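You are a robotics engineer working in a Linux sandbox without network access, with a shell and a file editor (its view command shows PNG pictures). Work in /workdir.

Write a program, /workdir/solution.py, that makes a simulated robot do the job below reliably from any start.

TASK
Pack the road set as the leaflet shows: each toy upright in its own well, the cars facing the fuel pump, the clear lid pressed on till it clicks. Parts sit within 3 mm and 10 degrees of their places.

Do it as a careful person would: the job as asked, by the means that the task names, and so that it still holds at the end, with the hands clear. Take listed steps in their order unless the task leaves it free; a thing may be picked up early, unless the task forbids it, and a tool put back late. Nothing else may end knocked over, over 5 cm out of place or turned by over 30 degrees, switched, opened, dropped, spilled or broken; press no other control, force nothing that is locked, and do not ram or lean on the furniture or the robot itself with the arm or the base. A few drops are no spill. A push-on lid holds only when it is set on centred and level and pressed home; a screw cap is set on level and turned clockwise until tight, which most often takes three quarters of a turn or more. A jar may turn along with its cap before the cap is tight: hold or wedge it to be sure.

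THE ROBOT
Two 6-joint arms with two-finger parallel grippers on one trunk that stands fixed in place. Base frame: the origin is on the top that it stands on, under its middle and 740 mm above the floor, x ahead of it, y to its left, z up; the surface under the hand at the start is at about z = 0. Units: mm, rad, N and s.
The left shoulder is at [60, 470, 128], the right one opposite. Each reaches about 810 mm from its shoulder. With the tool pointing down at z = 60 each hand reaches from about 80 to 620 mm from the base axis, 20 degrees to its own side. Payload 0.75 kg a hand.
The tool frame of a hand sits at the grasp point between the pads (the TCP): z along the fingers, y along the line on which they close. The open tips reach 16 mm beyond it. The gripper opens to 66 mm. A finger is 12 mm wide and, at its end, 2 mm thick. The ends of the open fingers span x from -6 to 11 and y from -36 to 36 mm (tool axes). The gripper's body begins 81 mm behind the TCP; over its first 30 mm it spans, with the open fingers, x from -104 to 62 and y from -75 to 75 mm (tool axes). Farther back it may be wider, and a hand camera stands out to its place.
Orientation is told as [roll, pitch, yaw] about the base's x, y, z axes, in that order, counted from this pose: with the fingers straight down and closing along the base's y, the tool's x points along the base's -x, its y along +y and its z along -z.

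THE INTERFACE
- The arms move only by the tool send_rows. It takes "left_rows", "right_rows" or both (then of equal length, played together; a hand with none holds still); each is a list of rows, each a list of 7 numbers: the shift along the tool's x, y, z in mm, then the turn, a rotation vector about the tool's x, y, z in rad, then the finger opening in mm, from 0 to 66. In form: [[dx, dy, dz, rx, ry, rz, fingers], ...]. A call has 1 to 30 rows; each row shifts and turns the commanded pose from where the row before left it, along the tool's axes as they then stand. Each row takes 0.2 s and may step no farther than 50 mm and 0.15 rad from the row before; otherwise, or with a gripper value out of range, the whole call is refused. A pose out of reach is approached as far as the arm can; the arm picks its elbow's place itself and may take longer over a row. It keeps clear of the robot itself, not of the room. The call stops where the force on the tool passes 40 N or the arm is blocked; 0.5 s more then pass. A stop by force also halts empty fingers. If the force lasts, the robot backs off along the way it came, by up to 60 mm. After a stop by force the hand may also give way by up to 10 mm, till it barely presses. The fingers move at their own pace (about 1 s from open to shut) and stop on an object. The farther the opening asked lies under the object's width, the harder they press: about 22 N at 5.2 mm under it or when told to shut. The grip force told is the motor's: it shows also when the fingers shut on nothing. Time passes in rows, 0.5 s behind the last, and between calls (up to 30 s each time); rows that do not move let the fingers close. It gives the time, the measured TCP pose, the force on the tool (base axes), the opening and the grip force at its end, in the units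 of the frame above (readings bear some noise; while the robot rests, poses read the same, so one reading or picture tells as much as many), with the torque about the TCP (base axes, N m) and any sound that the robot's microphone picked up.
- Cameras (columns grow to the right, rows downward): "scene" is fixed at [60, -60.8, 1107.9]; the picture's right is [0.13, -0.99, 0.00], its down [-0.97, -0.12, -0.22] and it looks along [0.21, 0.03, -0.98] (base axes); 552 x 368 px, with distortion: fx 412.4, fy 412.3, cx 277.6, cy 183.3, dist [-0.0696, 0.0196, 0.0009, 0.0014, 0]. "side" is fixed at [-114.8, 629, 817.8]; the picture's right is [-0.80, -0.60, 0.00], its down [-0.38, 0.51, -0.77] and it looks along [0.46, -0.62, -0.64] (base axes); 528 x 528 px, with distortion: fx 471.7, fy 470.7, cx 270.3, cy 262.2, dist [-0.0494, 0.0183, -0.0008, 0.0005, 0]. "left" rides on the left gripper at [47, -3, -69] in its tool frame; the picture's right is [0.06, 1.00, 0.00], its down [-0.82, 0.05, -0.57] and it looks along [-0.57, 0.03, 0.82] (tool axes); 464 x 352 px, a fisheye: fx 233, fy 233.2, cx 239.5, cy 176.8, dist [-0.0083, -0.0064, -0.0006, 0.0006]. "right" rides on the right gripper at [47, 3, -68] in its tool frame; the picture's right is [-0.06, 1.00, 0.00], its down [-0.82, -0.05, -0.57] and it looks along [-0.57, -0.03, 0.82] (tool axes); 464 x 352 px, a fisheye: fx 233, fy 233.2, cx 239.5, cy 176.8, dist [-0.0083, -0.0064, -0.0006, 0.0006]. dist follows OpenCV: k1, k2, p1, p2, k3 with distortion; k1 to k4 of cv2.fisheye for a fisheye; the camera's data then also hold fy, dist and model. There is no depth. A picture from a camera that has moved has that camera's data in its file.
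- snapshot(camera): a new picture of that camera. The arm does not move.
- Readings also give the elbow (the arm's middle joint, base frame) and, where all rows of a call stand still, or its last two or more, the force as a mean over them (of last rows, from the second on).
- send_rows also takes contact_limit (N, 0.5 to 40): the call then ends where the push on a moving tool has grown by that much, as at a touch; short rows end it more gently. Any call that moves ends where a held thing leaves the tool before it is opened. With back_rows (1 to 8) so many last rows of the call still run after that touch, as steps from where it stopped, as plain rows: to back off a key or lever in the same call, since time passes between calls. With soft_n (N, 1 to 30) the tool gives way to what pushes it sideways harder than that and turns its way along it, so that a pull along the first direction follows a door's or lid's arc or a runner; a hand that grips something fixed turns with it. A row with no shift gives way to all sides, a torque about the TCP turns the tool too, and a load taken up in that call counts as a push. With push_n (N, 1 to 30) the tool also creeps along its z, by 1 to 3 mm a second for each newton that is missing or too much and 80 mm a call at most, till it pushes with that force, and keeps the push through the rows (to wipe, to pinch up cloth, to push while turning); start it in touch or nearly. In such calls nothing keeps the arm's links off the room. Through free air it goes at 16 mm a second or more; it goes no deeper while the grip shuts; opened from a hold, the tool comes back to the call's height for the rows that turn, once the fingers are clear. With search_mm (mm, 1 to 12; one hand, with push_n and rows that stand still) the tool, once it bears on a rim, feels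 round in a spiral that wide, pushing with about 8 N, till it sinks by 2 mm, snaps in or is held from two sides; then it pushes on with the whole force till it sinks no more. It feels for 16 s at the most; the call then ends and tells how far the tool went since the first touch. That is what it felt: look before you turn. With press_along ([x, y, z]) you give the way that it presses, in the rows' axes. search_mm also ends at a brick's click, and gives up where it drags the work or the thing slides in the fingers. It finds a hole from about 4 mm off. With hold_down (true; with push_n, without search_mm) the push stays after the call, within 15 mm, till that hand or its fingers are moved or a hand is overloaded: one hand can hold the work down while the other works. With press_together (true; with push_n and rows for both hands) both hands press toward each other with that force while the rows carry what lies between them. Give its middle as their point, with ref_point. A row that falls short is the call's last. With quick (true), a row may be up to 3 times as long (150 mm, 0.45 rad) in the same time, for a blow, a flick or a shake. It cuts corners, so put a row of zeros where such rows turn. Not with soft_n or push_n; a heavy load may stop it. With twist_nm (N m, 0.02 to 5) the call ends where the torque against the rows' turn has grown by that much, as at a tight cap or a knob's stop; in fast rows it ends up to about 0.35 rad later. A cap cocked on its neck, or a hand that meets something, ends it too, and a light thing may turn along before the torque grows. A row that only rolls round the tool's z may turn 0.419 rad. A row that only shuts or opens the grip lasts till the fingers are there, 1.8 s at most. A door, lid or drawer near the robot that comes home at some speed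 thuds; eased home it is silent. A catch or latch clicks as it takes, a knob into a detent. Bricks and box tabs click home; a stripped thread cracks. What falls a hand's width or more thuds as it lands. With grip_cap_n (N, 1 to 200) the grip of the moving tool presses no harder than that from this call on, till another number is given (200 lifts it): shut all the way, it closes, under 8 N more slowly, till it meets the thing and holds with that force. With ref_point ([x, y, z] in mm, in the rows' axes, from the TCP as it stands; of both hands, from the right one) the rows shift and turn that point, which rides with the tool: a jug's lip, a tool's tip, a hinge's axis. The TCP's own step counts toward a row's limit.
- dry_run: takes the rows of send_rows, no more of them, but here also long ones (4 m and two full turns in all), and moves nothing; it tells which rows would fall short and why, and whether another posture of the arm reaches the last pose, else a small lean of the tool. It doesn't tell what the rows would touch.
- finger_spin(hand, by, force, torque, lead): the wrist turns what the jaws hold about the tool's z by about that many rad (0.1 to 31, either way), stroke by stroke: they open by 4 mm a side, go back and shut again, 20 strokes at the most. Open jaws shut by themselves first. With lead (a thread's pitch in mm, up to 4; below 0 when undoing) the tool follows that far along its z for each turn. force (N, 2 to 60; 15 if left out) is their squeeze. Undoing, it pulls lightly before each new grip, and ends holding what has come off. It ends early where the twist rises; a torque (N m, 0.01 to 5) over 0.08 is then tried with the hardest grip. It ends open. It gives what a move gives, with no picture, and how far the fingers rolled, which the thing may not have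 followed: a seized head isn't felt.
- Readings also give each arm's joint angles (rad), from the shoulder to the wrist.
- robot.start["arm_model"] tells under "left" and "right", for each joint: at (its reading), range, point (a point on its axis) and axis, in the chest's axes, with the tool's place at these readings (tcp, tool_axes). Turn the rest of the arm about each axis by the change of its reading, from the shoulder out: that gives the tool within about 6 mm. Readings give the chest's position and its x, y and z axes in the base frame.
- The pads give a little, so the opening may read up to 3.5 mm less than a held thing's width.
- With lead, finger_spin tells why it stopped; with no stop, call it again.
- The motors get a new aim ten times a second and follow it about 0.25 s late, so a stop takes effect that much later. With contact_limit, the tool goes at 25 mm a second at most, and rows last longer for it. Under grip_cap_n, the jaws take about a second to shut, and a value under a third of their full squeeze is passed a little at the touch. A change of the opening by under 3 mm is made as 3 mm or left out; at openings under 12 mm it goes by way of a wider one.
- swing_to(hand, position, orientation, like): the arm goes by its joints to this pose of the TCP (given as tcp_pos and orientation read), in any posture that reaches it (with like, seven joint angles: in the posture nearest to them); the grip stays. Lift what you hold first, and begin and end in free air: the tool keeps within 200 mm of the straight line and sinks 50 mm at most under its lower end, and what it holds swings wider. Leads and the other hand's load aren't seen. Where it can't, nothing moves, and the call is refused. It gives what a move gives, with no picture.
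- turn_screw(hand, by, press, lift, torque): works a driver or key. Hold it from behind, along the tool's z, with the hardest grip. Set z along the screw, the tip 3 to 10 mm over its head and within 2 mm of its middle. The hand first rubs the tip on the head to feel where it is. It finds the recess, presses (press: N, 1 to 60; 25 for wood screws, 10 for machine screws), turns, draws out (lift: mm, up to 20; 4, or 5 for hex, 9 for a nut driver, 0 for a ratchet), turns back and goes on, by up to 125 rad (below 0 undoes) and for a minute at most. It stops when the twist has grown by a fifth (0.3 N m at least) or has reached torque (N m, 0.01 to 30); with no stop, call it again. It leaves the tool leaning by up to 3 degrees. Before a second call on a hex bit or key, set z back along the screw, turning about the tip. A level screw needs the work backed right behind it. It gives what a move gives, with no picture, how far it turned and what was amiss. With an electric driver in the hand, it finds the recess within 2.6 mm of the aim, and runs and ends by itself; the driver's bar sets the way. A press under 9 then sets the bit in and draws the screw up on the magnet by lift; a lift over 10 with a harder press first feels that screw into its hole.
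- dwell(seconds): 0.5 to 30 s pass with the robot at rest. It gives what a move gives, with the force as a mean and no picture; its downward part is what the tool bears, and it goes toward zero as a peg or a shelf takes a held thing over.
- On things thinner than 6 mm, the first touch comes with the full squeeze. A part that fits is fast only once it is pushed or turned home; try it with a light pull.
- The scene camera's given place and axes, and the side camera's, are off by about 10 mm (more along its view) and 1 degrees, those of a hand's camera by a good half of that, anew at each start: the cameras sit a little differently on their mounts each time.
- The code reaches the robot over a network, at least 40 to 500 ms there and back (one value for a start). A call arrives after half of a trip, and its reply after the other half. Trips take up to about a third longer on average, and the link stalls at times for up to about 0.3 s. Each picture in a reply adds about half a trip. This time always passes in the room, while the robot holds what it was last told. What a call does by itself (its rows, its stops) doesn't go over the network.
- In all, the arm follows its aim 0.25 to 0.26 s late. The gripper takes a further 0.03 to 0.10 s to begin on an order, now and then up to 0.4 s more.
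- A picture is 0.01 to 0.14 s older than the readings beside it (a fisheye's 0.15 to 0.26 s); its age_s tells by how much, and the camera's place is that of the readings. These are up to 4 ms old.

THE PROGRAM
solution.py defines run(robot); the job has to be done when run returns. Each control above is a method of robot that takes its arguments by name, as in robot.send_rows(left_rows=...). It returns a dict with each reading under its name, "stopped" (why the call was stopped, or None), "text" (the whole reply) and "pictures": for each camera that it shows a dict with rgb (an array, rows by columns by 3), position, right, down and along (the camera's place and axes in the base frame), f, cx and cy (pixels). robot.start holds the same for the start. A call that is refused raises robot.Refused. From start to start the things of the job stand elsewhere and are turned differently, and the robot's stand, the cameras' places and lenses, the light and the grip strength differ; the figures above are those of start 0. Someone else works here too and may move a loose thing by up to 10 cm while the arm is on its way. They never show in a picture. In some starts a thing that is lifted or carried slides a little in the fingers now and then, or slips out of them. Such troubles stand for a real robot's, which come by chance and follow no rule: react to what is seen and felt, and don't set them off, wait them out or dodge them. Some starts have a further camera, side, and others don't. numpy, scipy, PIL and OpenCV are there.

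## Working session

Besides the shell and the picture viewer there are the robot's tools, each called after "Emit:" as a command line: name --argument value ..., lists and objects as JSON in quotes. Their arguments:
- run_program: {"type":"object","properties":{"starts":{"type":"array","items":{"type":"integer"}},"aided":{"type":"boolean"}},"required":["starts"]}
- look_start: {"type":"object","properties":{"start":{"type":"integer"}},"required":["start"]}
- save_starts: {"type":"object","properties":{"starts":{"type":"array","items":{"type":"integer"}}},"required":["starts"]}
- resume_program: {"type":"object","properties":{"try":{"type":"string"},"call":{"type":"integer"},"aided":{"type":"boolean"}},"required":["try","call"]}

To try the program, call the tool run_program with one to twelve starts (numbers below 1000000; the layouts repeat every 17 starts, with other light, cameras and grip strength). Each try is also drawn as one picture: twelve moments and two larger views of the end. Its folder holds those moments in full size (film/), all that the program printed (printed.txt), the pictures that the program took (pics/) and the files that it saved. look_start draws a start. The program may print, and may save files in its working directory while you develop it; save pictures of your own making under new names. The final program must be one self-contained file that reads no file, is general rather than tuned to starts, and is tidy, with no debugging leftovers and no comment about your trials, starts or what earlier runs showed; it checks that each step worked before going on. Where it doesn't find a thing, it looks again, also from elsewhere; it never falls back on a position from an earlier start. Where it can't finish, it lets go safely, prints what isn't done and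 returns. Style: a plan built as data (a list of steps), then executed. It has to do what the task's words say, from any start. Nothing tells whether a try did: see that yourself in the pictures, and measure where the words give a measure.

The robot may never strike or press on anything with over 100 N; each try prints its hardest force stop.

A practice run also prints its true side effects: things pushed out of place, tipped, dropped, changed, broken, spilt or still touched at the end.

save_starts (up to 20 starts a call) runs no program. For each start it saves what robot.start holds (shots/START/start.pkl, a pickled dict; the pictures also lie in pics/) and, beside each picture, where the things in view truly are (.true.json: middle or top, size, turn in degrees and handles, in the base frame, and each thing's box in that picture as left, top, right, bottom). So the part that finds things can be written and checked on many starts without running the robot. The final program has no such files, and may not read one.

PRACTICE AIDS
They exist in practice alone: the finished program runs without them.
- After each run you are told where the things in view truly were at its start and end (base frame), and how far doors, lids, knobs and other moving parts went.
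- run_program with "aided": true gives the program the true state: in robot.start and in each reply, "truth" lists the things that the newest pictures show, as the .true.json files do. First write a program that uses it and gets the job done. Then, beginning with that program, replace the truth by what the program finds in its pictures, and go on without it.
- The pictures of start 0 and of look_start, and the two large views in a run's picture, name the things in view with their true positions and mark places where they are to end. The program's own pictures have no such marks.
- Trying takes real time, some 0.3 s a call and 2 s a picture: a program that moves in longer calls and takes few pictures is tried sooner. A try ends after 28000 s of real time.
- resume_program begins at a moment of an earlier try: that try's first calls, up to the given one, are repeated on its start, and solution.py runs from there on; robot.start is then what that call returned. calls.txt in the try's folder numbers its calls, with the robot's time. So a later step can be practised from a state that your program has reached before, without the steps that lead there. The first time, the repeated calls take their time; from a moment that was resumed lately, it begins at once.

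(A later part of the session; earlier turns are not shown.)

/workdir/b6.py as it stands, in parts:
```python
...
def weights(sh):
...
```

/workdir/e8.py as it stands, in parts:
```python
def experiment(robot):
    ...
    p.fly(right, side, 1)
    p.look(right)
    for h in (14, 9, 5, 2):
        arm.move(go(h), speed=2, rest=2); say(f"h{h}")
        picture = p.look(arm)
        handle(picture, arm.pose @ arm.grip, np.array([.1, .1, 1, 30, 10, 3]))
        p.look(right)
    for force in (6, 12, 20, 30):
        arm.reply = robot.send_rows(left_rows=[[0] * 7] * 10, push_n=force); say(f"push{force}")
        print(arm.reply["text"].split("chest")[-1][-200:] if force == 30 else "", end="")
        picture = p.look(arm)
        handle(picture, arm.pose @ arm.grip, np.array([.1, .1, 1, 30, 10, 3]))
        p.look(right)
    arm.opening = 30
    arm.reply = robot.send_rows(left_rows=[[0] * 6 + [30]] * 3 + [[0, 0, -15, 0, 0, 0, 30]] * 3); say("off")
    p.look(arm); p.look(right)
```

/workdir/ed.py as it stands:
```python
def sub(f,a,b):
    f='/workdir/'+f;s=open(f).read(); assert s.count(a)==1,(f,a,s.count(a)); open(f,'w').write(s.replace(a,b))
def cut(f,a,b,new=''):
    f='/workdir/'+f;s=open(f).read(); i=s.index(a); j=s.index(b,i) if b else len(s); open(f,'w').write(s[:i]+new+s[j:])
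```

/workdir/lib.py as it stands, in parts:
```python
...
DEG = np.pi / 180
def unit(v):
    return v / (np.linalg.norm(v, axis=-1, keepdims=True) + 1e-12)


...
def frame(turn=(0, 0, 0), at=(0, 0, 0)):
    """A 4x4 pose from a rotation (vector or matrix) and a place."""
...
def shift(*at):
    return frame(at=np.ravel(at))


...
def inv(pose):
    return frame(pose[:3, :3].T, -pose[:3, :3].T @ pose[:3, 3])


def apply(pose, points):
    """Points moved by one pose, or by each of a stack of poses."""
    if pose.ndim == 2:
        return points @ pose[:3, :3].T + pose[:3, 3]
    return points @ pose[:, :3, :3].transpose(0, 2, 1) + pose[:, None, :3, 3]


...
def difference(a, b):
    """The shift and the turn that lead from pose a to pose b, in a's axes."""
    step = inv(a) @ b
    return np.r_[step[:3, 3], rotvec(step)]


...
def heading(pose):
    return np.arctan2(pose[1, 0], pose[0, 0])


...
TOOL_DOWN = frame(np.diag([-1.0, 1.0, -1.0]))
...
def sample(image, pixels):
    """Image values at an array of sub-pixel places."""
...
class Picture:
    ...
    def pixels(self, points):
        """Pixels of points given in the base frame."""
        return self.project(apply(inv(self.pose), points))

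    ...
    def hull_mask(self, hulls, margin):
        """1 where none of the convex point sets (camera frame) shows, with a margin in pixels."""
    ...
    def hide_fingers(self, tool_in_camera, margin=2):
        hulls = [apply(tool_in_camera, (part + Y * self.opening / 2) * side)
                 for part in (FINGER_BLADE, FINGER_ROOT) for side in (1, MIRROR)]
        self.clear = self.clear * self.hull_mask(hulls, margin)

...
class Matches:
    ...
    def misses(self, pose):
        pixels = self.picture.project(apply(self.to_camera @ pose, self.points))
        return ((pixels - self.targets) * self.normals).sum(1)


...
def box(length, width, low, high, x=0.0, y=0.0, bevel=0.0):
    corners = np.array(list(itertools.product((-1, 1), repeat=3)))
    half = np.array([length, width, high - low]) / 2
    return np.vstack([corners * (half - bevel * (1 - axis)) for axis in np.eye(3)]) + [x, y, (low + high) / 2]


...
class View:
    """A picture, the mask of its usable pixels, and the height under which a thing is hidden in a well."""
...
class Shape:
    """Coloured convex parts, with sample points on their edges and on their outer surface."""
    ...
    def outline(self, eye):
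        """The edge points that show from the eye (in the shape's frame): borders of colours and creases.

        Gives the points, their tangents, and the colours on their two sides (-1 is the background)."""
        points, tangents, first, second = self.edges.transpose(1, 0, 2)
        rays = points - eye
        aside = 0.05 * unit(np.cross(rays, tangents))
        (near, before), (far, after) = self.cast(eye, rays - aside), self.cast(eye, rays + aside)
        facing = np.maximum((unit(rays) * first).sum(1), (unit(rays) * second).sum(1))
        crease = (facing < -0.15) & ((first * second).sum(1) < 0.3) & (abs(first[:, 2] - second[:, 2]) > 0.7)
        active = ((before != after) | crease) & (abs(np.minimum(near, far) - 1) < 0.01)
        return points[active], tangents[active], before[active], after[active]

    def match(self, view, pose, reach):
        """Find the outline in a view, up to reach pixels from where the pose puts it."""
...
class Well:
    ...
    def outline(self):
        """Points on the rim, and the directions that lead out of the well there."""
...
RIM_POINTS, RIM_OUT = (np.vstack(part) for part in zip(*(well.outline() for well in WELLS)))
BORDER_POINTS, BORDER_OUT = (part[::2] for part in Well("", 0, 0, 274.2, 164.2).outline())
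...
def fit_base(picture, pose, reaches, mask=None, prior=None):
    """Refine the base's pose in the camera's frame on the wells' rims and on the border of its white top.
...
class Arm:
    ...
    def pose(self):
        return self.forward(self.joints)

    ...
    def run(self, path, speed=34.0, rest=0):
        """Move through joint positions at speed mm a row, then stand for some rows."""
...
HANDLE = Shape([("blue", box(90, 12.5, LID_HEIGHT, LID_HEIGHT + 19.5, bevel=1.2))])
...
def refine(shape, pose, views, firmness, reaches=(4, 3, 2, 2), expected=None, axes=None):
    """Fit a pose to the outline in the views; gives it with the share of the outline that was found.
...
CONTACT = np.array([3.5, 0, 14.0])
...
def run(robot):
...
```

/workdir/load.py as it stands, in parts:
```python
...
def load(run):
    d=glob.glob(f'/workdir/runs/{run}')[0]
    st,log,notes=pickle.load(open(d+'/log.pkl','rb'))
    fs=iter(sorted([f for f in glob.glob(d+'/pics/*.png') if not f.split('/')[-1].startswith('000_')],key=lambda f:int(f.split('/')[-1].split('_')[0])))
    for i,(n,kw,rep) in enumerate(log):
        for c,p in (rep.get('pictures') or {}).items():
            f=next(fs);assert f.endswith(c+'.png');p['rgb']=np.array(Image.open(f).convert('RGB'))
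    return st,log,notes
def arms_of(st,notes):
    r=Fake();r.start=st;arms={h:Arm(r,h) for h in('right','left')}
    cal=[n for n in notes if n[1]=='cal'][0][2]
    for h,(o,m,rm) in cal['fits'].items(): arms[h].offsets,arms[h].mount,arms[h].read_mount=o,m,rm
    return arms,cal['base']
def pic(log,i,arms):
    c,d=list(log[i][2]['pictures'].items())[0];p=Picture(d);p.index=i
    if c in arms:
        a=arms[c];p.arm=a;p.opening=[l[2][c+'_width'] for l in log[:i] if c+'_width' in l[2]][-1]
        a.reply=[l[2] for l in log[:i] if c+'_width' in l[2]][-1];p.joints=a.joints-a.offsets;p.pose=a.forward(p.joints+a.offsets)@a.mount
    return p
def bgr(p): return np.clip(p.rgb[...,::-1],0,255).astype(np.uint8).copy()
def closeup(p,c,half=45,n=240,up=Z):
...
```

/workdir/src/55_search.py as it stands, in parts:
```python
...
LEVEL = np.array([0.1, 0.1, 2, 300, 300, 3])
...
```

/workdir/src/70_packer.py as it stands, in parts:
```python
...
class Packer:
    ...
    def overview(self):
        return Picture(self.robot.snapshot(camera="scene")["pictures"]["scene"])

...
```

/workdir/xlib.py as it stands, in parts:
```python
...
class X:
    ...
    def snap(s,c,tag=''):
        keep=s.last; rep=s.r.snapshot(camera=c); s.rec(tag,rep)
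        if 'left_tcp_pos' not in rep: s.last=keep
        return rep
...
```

Emit:
run_program --starts '[2]' --aided true

```text
start 2: the program ran to its end; ended at 184 s after 107 calls; force stops 1, the hardest at 40 N; side effects: none; picture: runs/011_start2/film.png
truly, at the start (base frame, mm): road set base middle [354.0, 20.0, 20.0], turned -90.0 degrees; traffic cone middle [485.0, 36.0, 31.0], turned -22.0 degrees; traffic cone middle [481.0, -321.0, 31.0], turned -172.0 degrees; traffic cone middle [377.0, -325.0, 31.0], turned 8.0 degrees; traffic cone middle [348.0, -428.0, 31.0], turned 79.0 degrees; stop sign middle [378.0, -200.0, 37.0], turned -120.0 degrees; arrow sign middle [490.0, -372.0, 37.0], turned -16.0 degrees; road barrier middle [484.0, -102.0, 28.0], turned -120.0 degrees; toy drum middle [493.0, -263.0, 28.0], turned -1.0 degrees; road barrier middle [350.0, -375.0, 28.0], turned -3.0 degrees; toy drum middle [425.0, -383.0, 28.0], turned 99.0 degrees; traffic light middle [343.0, -281.0, 39.0], turned -180.0 degrees; little red car middle [207.0, -332.0, 24.0], turned 4.0 degrees; little blue car middle [216.0, -96.0, 24.0], turned -170.0 degrees; little green car middle [110.0, 54.0, 15.0], turned 90.0 degrees; fuel pump middle [226.0, -222.0, 37.0], turned 87.0 degrees
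truly, at the end (base frame, mm): road set base middle [354.0, 20.0, 20.0], turned -90.0 degrees; traffic cone middle [485.0, 36.0, 31.0], turned -22.0 degrees; traffic cone middle [481.0, -321.0, 31.0], turned -172.0 degrees; traffic cone middle [377.0, -325.0, 31.0], turned 8.0 degrees; traffic cone middle [348.0, -428.0, 31.0], turned 79.0 degrees; stop sign middle [378.0, -200.0, 37.0], turned -120.0 degrees; arrow sign middle [490.0, -372.0, 37.0], turned -16.0 degrees; road barrier middle [484.0, -102.0, 28.0], turned -120.0 degrees; toy drum middle [493.0, -263.0, 28.0], turned -1.0 degrees; road barrier middle [350.0, -375.0, 28.0], turned -3.0 degrees; toy drum middle [425.0, -383.0, 28.0], turned 99.0 degrees; traffic light middle [343.0, -281.0, 39.0], turned -180.0 degrees; little red car middle [207.0, -332.0, 24.0], turned 4.0 degrees; little blue car middle [216.0, -96.0, 24.0], turned -170.0 degrees; little green car middle [110.0, 54.0, 15.0], turned 90.0 degrees; fuel pump middle [226.0, -222.0, 37.0], turned 87.0 degrees
handle [ 0.32  0.53 -0.26  0.    0.03 -0.07] 0.74
at [343.82 305.2   87.86] [-1.3, -0.4, 0.6] 28.1 None None
grip [344.12 305.72  87.26] [0.3, -0.8, 5.2] 13.3 None None
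handle [-6.96  3.15  3.91  2.61  2.14  0.13] 0.73
up [344.68 306.3  127.17] [0.6, -0.6, -2.8] 13.3 None None
handle [-6.71  3.82  3.61  3.04  2.65  0.21] 0.73
up [344.33 306.75 169.98] [1.1, 0.0, -3.1] 13.3 None None
over [353.89  15.46 173.8 ] [-4.6, 4.8, -3.6] 13.3 None None
handle [-6.4   4.46  3.14  3.46  4.12  0.41] 0.65
hover [353.48  17.13 116.95] [3.5, -5.1, -2.4] 13.3 None None
handle [-1.43  0.48 -0.28  0.02  1.18  0.22] 0.75
off [-2.   -1.24 -2.53  0.01  1.64 -0.19]
side room 0.31191349946109553
h14 [356.19  19.5  112.97] [3.3, -5.8, -1.8] 13.3 None None
handle [-0.26 -0.43  0.1  -0.27  0.2  -0.05] 0.76
h9 [356.19  19.71 108.87] [2.8, -4.3, -0.4] 13.3 None None
handle [-2.41  4.61  2.37  3.77  1.84  0.14] 0.66
h5 [355.48  19.33 104.16] [0.0, 0.2, -2.2] 13.3 None None
handle [-0.03 -0.55  0.16 -0.37  0.06 -0.03] 0.77
h2 [355.56  18.53 103.28] [1.5, -3.2, 2.0] 13.3 None None
handle [-3.83  3.89  2.08  3.22  3.11  0.22] 0.65
push6 [355.45  17.63 101.6 ] [2.1, -3.0, 4.2] 13.3 None None
handle [-4.47  3.91  1.97  3.2   3.62  0.25] 0.64
push12 [355.64  17.34 101.43] [-0.8, -1.3, 11.0] 13.3 None None
handle [-1.85 -1.11 -0.14 -0.84  1.56 -0.06] 0.78
push20 [355.62  17.05 101.6 ] [-2.5, 2.5, 19.2] 13.3 None None
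handle [-2.11  1.52 -0.31  1.01  1.82 -0.26] 0.77
push30 [355.1   17.47 100.33] [-6.1, 8.2, 29.8] 13.3 None None
 axes: [[1.0, 0.0, 0.0003], [0.0, 1.0, 0.0], [-0.0003, 0.0, 1.0]]
heard: snaphandle [-2.27 -1.1  -0.69 -1.02  1.96 -0.38] 0.77
off [357.71  18.06  97.56] [0.9, 0.3, -0.4] 28.1 None stopped in row 1 (left hand): the force on the tool passed its limit at 40 N (the readings are from after the stop); the commanded pose is now the measured one
```

```bash
cd /workdir && cat > l1.py <<'EOF'
from load import *
import sys
st,log,notes=load(sys.argv[1]);arms,base=arms_of(st,notes)
s=[n for n in notes if n[1]=='survey'][0][0]
for i in range(s,len(log)):
    n,kw,r=log[i]
    if n=='send_rows' and ('heard' in r['text'] or 'push_n' in kw): print(i,{k:v for k,v in kw.items() if 'rows' not in k},r['time'],r['left_tcp_pos'],r['text'][r['text'].find('heard'):] if 'heard' in r['text'] else '',[k for k in r if 'left' not in k and 'right' not in k])
for cam in('left','right'):
    ims=[]
    for i in range(s,len(log)):
        if log[i][0]=='snapshot' and log[i][1]['camera']==cam:
            p=pic(log,i,arms);im=bgr(p);cv2.putText(im,str(i),(4,14),0,.5,(0,0,255));ims.append(im)
    if cam=='left': ims=[ims[k] for k in(0,1,3,4,8,-1)]
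    else: ims=[ims[k] for k in(0,2,4,7,8,-1)]
    cv2.imwrite(f'v/l_{cam}.png',np.vstack([np.hstack(ims[i:i+3]) for i in range(0,6,3)]))
EOF
OMP_NUM_THREADS=1 python l1.py 011_start2
```

```text
92 {'push_n': 6} 173.1 [355.3, 21.7, 101.5]  ['stopped', 'text', 'time', 'chest position', 'chest axes', 'truth', 'pictures']
95 {'push_n': 12} 176.3 [355.5, 21.4, 101.3]  ['stopped', 'text', 'time', 'chest position', 'chest axes', 'truth', 'pictures']
98 {'push_n': 20} 179.4 [355.5, 21.1, 101.4]  ['stopped', 'text', 'time', 'chest position', 'chest axes', 'truth', 'pictures']
101 {'push_n': 30} 182.6 [355.0, 21.5, 100.1] heard: snap ['stopped', 'text', 'time', 'chest position', 'chest axes', 'heard', 'truth', 'pictures']
```

View /workdir/v/l_left.png

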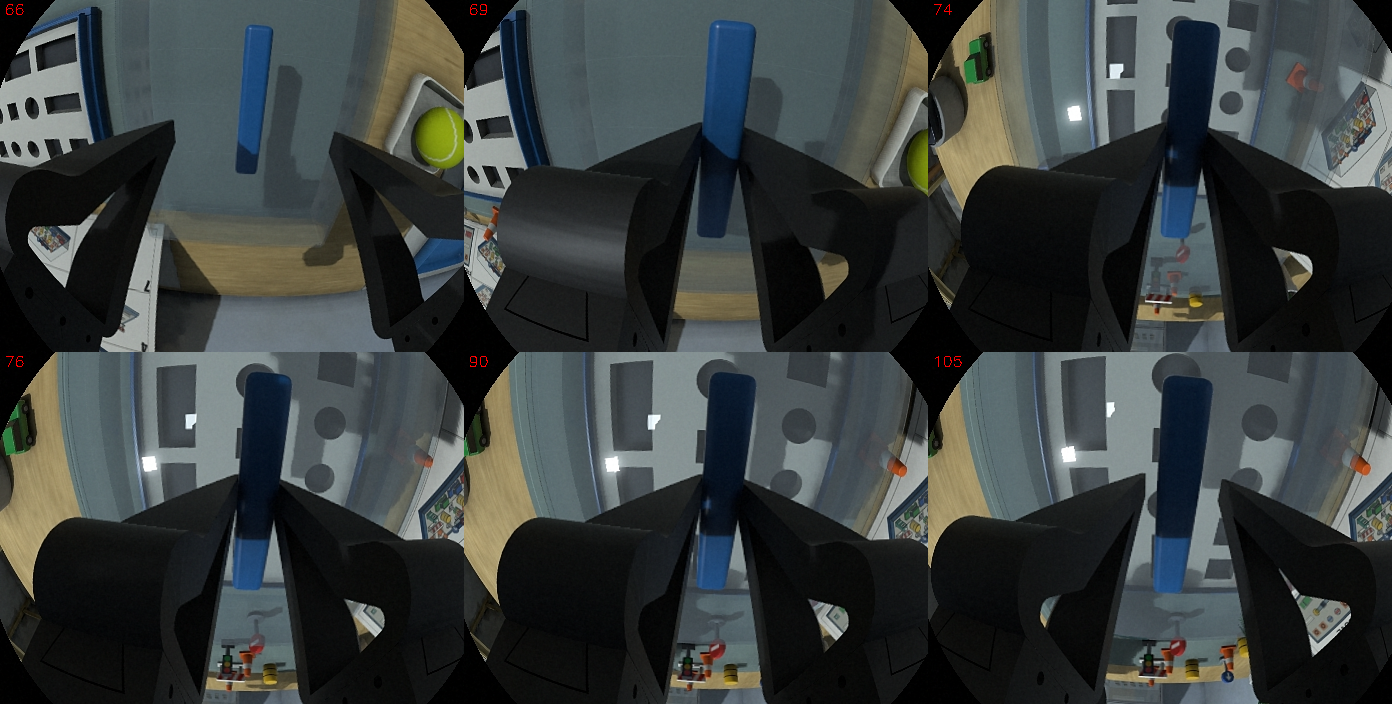

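View /workdir/v/l_right.png

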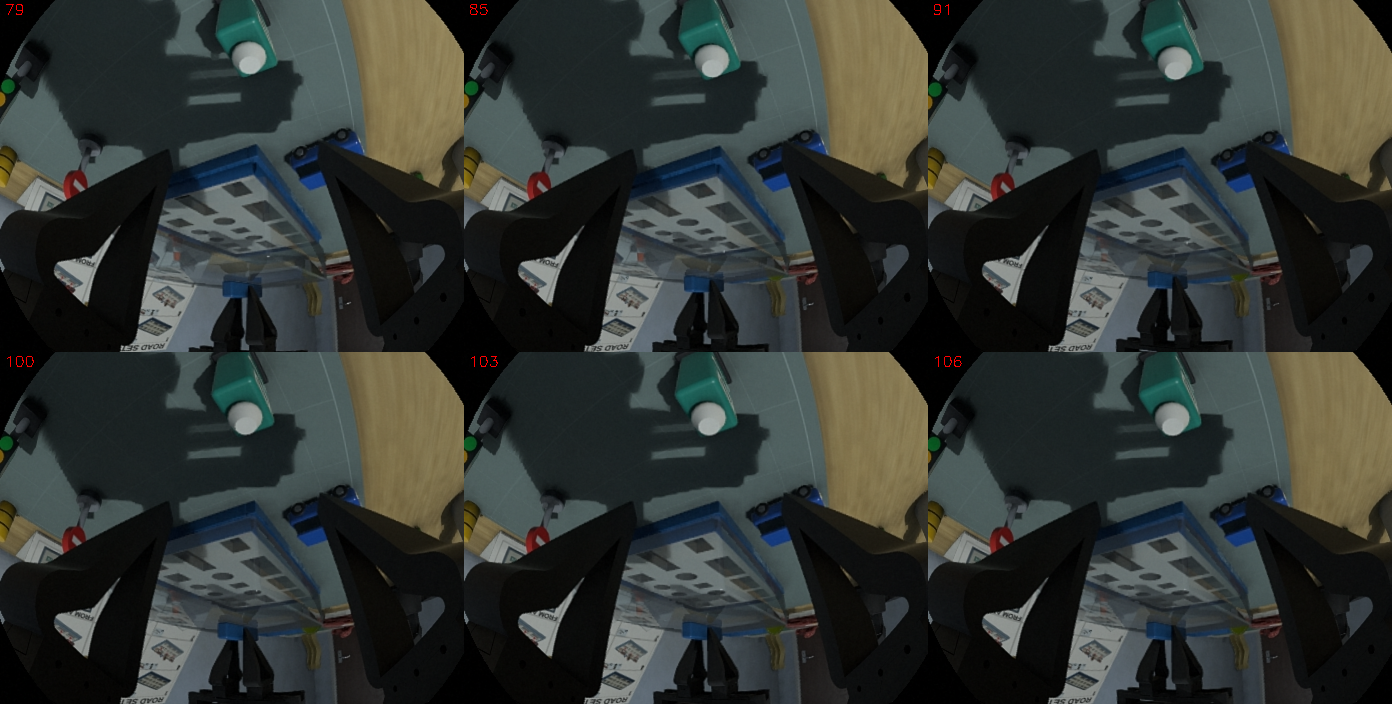

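```bash
cd /workdir
cat > l2.py <<'EOF'
from load import *
import sys
st,log,notes=load('011_start2');arms,base=arms_of(st,notes);cal=[n for n in notes if n[1]=='cal'][0]
for a,w in zip(arms.values(),cal[2]['white']): a.white=w
sv=[n for n in notes if n[1]=='survey'][0];lid=sv[2]['world']['lid'];print(lid[:3,3],heading(lid)/DEG)
c=apply(lid,Z*71);ims=[];views=[]
for i in range(cal[0]-25,70):
    if log[i][0]=='snapshot' and log[i][1]['camera']=='left':
        p=pic(log,i,arms);p.white=p.arm.white;p.hide_fingers(inv(p.arm.mount))
        if sample(p.clear,p.pixels(apply(lid,HANDLE.cover))).mean()>.6:
            views.append(View(p,p.clear))
            im,proj=closeup(p,c,55,460,up=lid[:3,0]);cv2.putText(im,str(i),(4,14),0,.5,(0,0,255))
            pts=HANDLE.outline(apply(inv(lid),p.pose[:3,3]))[0]
            for x,y in proj(apply(lid,pts[::2])): cv2.circle(im,(int(x*16),int(y*16)),10,(0,255,0),-1,cv2.LINE_AA,4)
            ims.append(cv2.convertScaleAbs(im,alpha=1.6))
while len(ims)%3: ims.append(ims[0]*0)
cv2.imwrite('v/l.png',np.vstack([np.hstack(ims[i:i+3]) for i in range(0,min(len(ims),6),3)]))
EOF
OMP_NUM_THREADS=1 python l2.py
```

```text
[340.72 304.73   7.29] 179.33253493267318
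```

View /workdir/v/l.png

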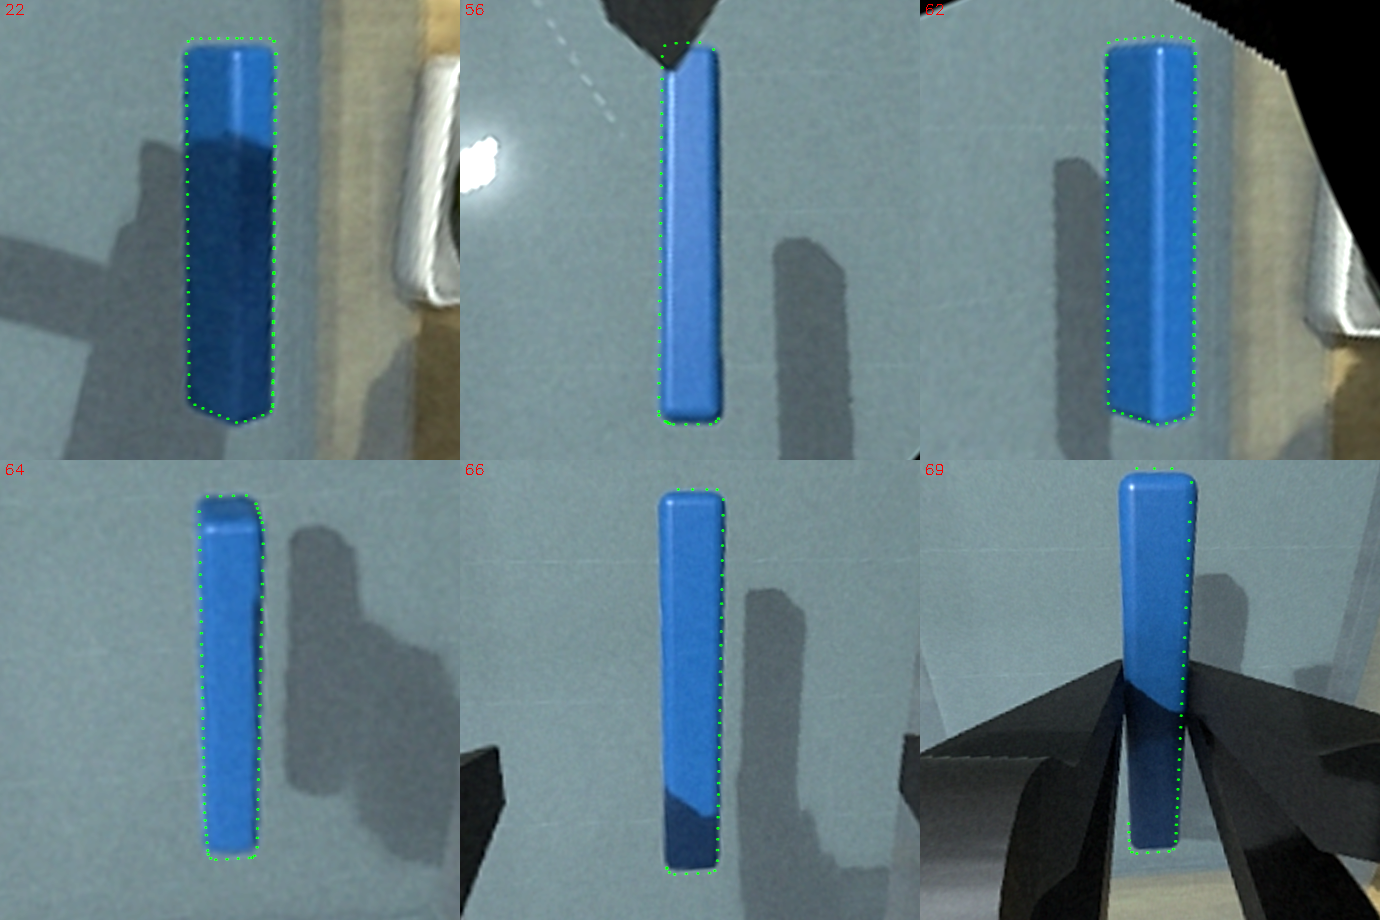

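```bash
cd /workdir && python - <<'EOF'
from ed import *
sub('src/25_shapes.py','''        active = ((before != after) | crease) & (abs(np.minimum(near, far) - 1) < 0.01)
''','''        active = ((before != after) | crease) & ((abs(np.minimum(near, far) - 1) < 0.01) | (np.minimum(before, after) < 0))
''')
EOF
./build.sh lib.py dev.py
cat > l3.py <<'EOF'
from load import *
import sys
from scipy.optimize import minimize
def rounded(l,w,lo,hi,r):
    dirs=unit(np.array([d for d in itertools.product((0,1,2.4),repeat=3) if max(d)==2.4 or d==(1,1,1)],float))
    dirs=np.unique(unit(np.array([d for d in itertools.product((0,1),repeat=3) if any(d)],float)).round(6),axis=0)
    half=np.array([l,w,hi-lo])/2
    return np.vstack([s*(half-r+r*dirs) for s in np.array(list(itertools.product((-1,1),repeat=3)))])+[0,0,(lo+hi)/2]
data=[]
for run in('011_start2','010_start3','010_start10','009_start5'):
    st,log,notes=load(run);arms,base=arms_of(st,notes);cal=[n for n in notes if n[1]=='cal'][0]
    for a,w in zip(arms.values(),cal[2]['white']): a.white=w
    sv=[n for n in notes if n[1]=='survey'][0];lid=sv[2]['world']['lid'];views=[]
    for i in range(cal[0]-25,70 if run[:3]=='011' else sv[0]):
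        if log[i][0]=='snapshot' and log[i][1]['camera']=='left':
            p=pic(log,i,arms);p.white=p.arm.white;p.hide_fingers(inv(p.arm.mount))
            if sample(p.clear,p.pixels(apply(lid,HANDLE.cover))).mean()>.6: views.append(View(p,p.clear))
    data.append((lid,views))
def cost(v,show=False):
    l,w,lo,hi,r=v
    S=Shape([('blue',rounded(l,w,lo,hi,r))]);tot=[]
    for lid,views in data:
        pose,s=refine(S,lid,views,np.array([.1,.1,.1,300,300,3]),(3,2,2))
        for view in views:
            q,s2=refine(S,pose,[view],np.array([2,2,2,300,300,300]),(2,2));m=S.match(view,q,2);e=m.misses(q)
            tot.append((m.weights*np.log1p((e/.4)**2)).sum()/m.weights.sum())
        if show: print(pose[:3,3],s)
    return np.mean(tot)
f=lambda v:cost([v[0],v[1],61.5,61.5+v[2],v[3]])
r=minimize(f,[89.5,13.5,20,2.5],method='Nelder-Mead',options=dict(maxfev=70,initial_simplex=np.vstack([[89.5,13.5,20,2.5],np.array([89.5,13.5,20,2.5])+np.eye(4)*.7])))
print(r.x,r.fun)
for v in([90,14,20,3],[90,14,20,2],[90,13,20,2],[90,14,22,3]): print(v,f(v))
cost([r.x[0],r.x[1],61.5,61.5+r.x[2],r.x[3]],True)
EOF
time OMP_NUM_THREADS=1 python l3.py
```

```text
[89.72 13.71 19.66  2.77] 0.17826868957211459
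[90, 14, 20, 3] 0.24180143340398816
[90, 14, 20, 2] 0.637600653599128
[90, 13, 20, 2] 0.4337207263095248
[90, 14, 22, 3] 0.7605110071838018
[341.05 305.16   6.21] 0.7900912897842977
[330.87 303.2    7.92] 0.9259912806328865
[344.27 301.19   6.3 ] 0.7881818606249468
[345.08 301.51   7.11] 0.9167009125855332
real	0m32.240s
user	0m31.965s
sys	0m0.184s
```

```bash
cd /workdir && sed -e "s/S=Shape(\[('blue',rounded(l,w,lo,hi,r))\])/S=Shape([('blue',box(l,w,lo,hi,bevel=r))])/; s/\[89.5,13.5,20,2.5\]/[89.7,13.7,19.7,1.5]/g; s/^for v in.*$//" l3.py > l3b.py; OMP_NUM_THREADS=1 python l3b.py
cat > l4.py <<'EOF'
from load import *
exec(open('l3.py').read().split('data=[]')[0].split('minimize\n')[1])
st,log,notes=load('011_start2');arms,base=arms_of(st,notes);cal=[n for n in notes if n[1]=='cal'][0]
for a,w in zip(arms.values(),cal[2]['white']): a.white=w
for i,t,d in notes:
    if t=='base' and i>65: print(i,'base',difference(d['was'],d['pose'])*[1,1,1,57.3,57.3,57.3],d['count'],round(d['share'],2))
for S in (Shape([('blue',rounded(89.7,13.7,59.5,79.2,2.8))]),Shape([('blue',box(89.7,13.7,59.5,79.2,bevel=1.4))])):
  grip=None;lid=[d for i,t,d in notes if t=='handle'][0]['pose'];lid=frame(Z*heading(lid),[*lid[:2,3],9])
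  for i in range(66,len(log)):
    if log[i][0]=='snapshot' and log[i][1]['camera']=='left':
        p=pic(log,i,arms);p.white=p.arm.white;p.hide_fingers(inv(p.arm.mount));tool=p.arm.pose;v=[View(p,p.clear)]
        if i==66: lid,s=refine(S,lid,v,LEVEL,(6,4,3,2,2));print(lid[:3,3],s);continue
        if grip is None: grip=inv(tool)@lid
        pinch=tool@shift(CONTACT)
        q,s=refine(S,tool@grip,v,np.array([.3,2,.3,10,90,20]),(6,4,3,2,2),axes=pinch)
        r=difference(pinch,q@inv(tool@grip)@pinch)*[1,1,1,57.3,57.3,57.3]
        seen,c,n=fit_base(p,inv(p.pose)@base,(7,5,3,2,2),p.hull_mask([apply(inv(p.pose)@q,S.corners)],2),lambda tr:difference(inv(p.pose)@base,tr)*[.02,.02,.5,300,300,10])
        print(i,r,round(s,2),difference(p.pose@seen,q)*[1,1,1,57.3,57.3,57.3] if i>73 else '',c,n)
EOF
OMP_NUM_THREADS=1 python l4.py
```

```text
[89.43 13.54 20.06  1.89] 0.19548447800587362
[340.95 305.12   6.11] 0.8130552093708964
[330.74 303.2    7.74] 0.9196718664459415
[344.14 300.96   6.41] 0.8017784772886648
[345.05 301.52   6.8 ] 0.9134804700284404
75 base [ 0.63  0.06  0.25 -0.02 -0.02 -0.02] 273 0.67
77 base [ 0.29  0.1   0.32 -0.04  0.    0.  ] 222 0.62
[340.77 305.13   8.64] 0.894734617587154
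69 [-0.19  0.74 -0.03 -0.2   0.38  0.06] 0.88  145 145
71 [-0.18  0.77 -0.05 -0.22  0.37  0.06] 0.88  235 249
74 [-0.21  0.74  0.16  0.11 -0.26  0.23] 0.86 [ 1.69 -1.26 69.2  -0.12  0.12 -0.26] 246 278
76 [-0.26  0.63  0.3   0.75 -0.34  0.31] 0.82 [-0.18 -2.3  12.14 -0.55  0.07 -0.6 ] 206 243
81 [-0.22  0.63  0.15  0.4  -0.13  0.32] 0.83 [-0.9   0.66  8.15 -0.33 -1.16  0.05] 205 245
84 [-0.24  0.64  0.21  0.54 -0.22  0.29] 0.82 [-0.84  0.52  4.18 -0.41 -1.31  0.08] 197 242
87 [-0.29  0.65  0.08  0.43 -0.24  0.28] 0.83 [-0.34 -0.21 -0.38 -0.5  -1.46  0.08] 191 242
90 [-0.31  0.63  0.39  0.89 -0.11  0.32] 0.84 [ 0.56 -0.4  -1.75 -0.81 -1.56 -0.01] 189 242
93 [-0.32  0.6   0.77  1.45  0.12  0.42] 0.84 [ 1.51 -1.02 -3.66 -1.2  -1.61 -0.15] 188 240
96 [-0.32  0.63  1.08  1.78  0.26  0.48] 0.82 [ 2.13 -0.84 -4.03 -1.29 -1.86 -0.25] 186 241
99 [-0.32  0.69  1.34  2.26  0.39  0.66] 0.8 [ 3.66 -0.53 -4.45 -1.19 -2.56 -0.48] 183 234
102 [-0.25  0.76  1.65  2.49  0.49  0.81] 0.79 [ 3.8  -0.85 -5.8  -1.1  -2.99 -0.63] 182 233
105 [-1.55 -0.73 -3.07 -8.37  1.3   0.67] 0.76 [ 2.71 13.52 -3.15 10.05 -2.09 -0.11] 200 259
[341.02 305.19   8.21] 0.8354088426529178
69 [-0.22  0.78  0.68 -0.27 -0.1   0.07] 0.83  145 145
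71 [-0.26  0.81  0.85 -0.1  -0.3   0.13] 0.82  235 249
74 [-0.16  0.76  0.54 -0.33 -0.31  0.15] 0.8 [ 1.95 -0.67 68.38  0.38  0.06 -0.21] 249 280
76 [-0.37  0.69  1.04  0.48 -0.89  0.41] 0.76 [ 0.79 -1.89 10.97 -0.21 -0.5  -0.75] 209 246
81 [-0.27  0.69  0.82  0.16 -0.66  0.37] 0.79 [ 0.03  1.04  7.07 -0.03 -1.71 -0.03] 205 245
84 [-0.37  0.72  1.04  0.33 -0.78  0.35] 0.78 [ 0.19  0.9   2.94 -0.14 -1.89 -0.02] 198 244
87 [-0.37  0.7   0.84  0.22 -0.77  0.35] 0.78 [ 0.61  0.12 -1.54 -0.23 -2.   -0.03] 191 243
90 [-0.41  0.72  1.27  0.66 -0.73  0.41] 0.79 [ 1.65 -0.02 -3.03 -0.52 -2.2  -0.13] 189 243
93 [-0.46  0.73  1.63  0.86 -0.45  0.45] 0.81 [ 2.57 -0.17 -4.93 -0.55 -2.19 -0.21] 188 240
96 [-0.45  0.74  1.82  1.13 -0.22  0.5 ] 0.8 [ 3.09  0.05 -5.19 -0.58 -2.35 -0.3 ] 187 242
99 [-0.45  0.8   1.92  1.32  0.08  0.63] 0.79 [ 4.45  0.7  -5.45 -0.18 -2.89 -0.47] 183 234
102 [-0.38  0.86  2.2   1.71  0.4   0.71] 0.79 [ 4.33  0.19 -6.78 -0.26 -3.09 -0.55] 182 234
105 [-1.48 -0.62 -2.24 -8.15  1.1   0.62] 0.77 [ 3.17 13.53 -4.41  9.9  -2.3  -0.11] 199 258
```

```bash
cd /workdir && cat > l5.py <<'EOF'
from load import *
exec(open('l3.py').read().split('data=[]')[0].split('minimize\n')[1])
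st,log,notes=load('011_start2');arms,base=arms_of(st,notes);cal=[n for n in notes if n[1]=='cal'][0]
for a,w in zip(arms.values(),cal[2]['white']): a.white=w
S=Shape([('blue',rounded(89.7,13.7,59.5,79.2,2.8))]);ims=[];k=[1,1,1,57.3,57.3,57.3]
for i in range(74,len(log)):
    if log[i][0]=='snapshot' and log[i][1]['camera']=='left':
        p=pic(log,i,arms);p.white=p.arm.white;p.hide_fingers(inv(p.arm.mount));tool=p.arm.pose;v=[View(p,p.clear)]
        q=tool@TOOL_DOWN@shift(-CONTACT*[1,1,1]*[1,1,1]*np.array([1,0,1])-Z*64.5)
        seen,c,n=fit_base(p,inv(p.pose)@base,(7,5,3,2,2),p.hull_mask([apply(inv(p.pose)@q,S.corners)],2),lambda tr:difference(inv(p.pose)@base,tr)*[.02,.02,.1,30,30,10])
        B=p.pose@seen
        q=frame(B[:3,:3],q[:3,3])
        q,s=refine(S,q,v,np.array([.05,.05,.05,1e3,1e3,3]),(8,6,4,3,2,2),axes=B@shift(Z*60))
        q2,s2=refine(S,q,v,np.array([.05,.05,.05,1e3,1,3]),(3,2,2),axes=B@shift(Z*60))
        print(i,'tool',difference(base@TOOL_DOWN,tool)*k,'base',difference(base,B)*k,'lid',difference(B,q)*k,round(s,2),(difference(B,q2)*k)[[0,2,4]],round(s2,2))
        if i in(76,102,105):
            im=cv2.resize(bgr(p),None,fx=2,fy=2,interpolation=cv2.INTER_CUBIC)
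            for P,c in((apply(B,RIM_POINTS),(255,0,255)),(apply(B,BORDER_POINTS),(0,255,255)),(apply(q,S.outline(apply(inv(q),p.pose[:3,3]))[0]),(0,255,0))):
                for x,y in (p.pixels(P)+.5)*2-.5: cv2.circle(im,(int(x*16),int(y*16)),12,c,-1,cv2.LINE_AA,4)
            ims.append(im[:600,200:800])
cv2.imwrite('v/l.png',np.hstack(ims))
EOF
OMP_NUM_THREADS=1 python l5.py
```

```text
74 tool [  -5.13   -0.8  -148.2     0.27    0.75    0.24] base [ 0.14  0.39  0.28 -0.29  0.03 -0.04] lid [ 1.77 -1.8  69.08 -0.   -0.   -0.24] 0.86 [ 1.89 69.04 -0.11] 0.86
76 tool [ -3.46  -1.24 -91.35   0.07   0.77   0.52] base [ 0.45  0.49  0.34 -0.24 -0.01 -0.04] lid [-0.11 -1.96 12.09 -0.   -0.   -0.58] 0.82 [-0.02 12.05 -0.08] 0.82
81 tool [ -1.06   1.45 -87.37   0.22  -0.66  -0.18] base [ 0.47  0.36  0.42 -0.21  0.01 -0.02] lid [-2.23  0.74  8.69  0.01 -0.01  0.19] 0.78 [-0.81  8.11 -1.25] 0.83
84 tool [ -0.85   1.45 -83.27   0.17  -0.72  -0.17] base [ 0.39  0.43  0.25 -0.23  0.04 -0.03] lid [-2.4   0.68  4.81  0.01 -0.01  0.23] 0.76 [-0.73  4.14 -1.45] 0.82
87 tool [ -1.24   0.74 -78.56   0.39  -0.84  -0.16] base [ 0.53  0.3   0.22 -0.3   0.06 -0.03] lid [-2.11 -0.01  0.33  0.01 -0.01  0.23] 0.75 [-0.15 -0.48 -1.69] 0.84
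90 tool [ -2.04   0.84 -77.68   0.22  -1.06  -0.09] base [ 0.61  0.27  0.38 -0.2   0.1  -0.05] lid [-1.41  0.29 -0.94  0.01 -0.01  0.18] 0.78 [ 0.2  -1.59 -1.35] 0.84
93 tool [ -2.94   0.73 -76.     0.04  -1.35  -0.08] base [ 0.72  0.37  0.24 -0.19  0.08 -0.03] lid [-0.48  0.17 -2.78  0.   -0.01  0.1 ] 0.81 [ 0.59 -3.24 -0.91] 0.84
96 tool [ -3.23   0.92 -75.83  -0.19  -1.74  -0.07] base [ 0.78  0.37  0.12 -0.19  0.05 -0.  ] lid [-0.16  0.43 -2.98  0.   -0.01  0.07] 0.81 [ 0.96 -3.49 -0.93] 0.83
99 tool [ -3.51   0.9  -76.    -0.78  -2.59   0.01] base [ 0.57  0.36  0.45 -0.16  0.02 -0.06] lid [ 0.54  0.57 -3.04  0.01 -0.01  0.04] 0.76 [ 2.36 -3.88 -1.47] 0.81
102 tool [ -3.1    0.39 -74.73  -1.08  -3.1   -0.04] base [ 0.57  0.4   0.23 -0.2   0.04 -0.03] lid [ 1.8   0.33 -5.39  0.01 -0.01 -0.02] 0.64 [ 2.66 -5.59 -1.29] 0.65
105 tool [ -2.48   2.98 -71.96  -1.36  -3.04  -0.15] base [ 1.1  -0.36  0.37 -0.19 -0.03 -0.03] lid [ 0.26  3.58 -3.96  0.    0.   -0.79] 0.18 [ 0.92 -4.31 -0.57] 0.19
```

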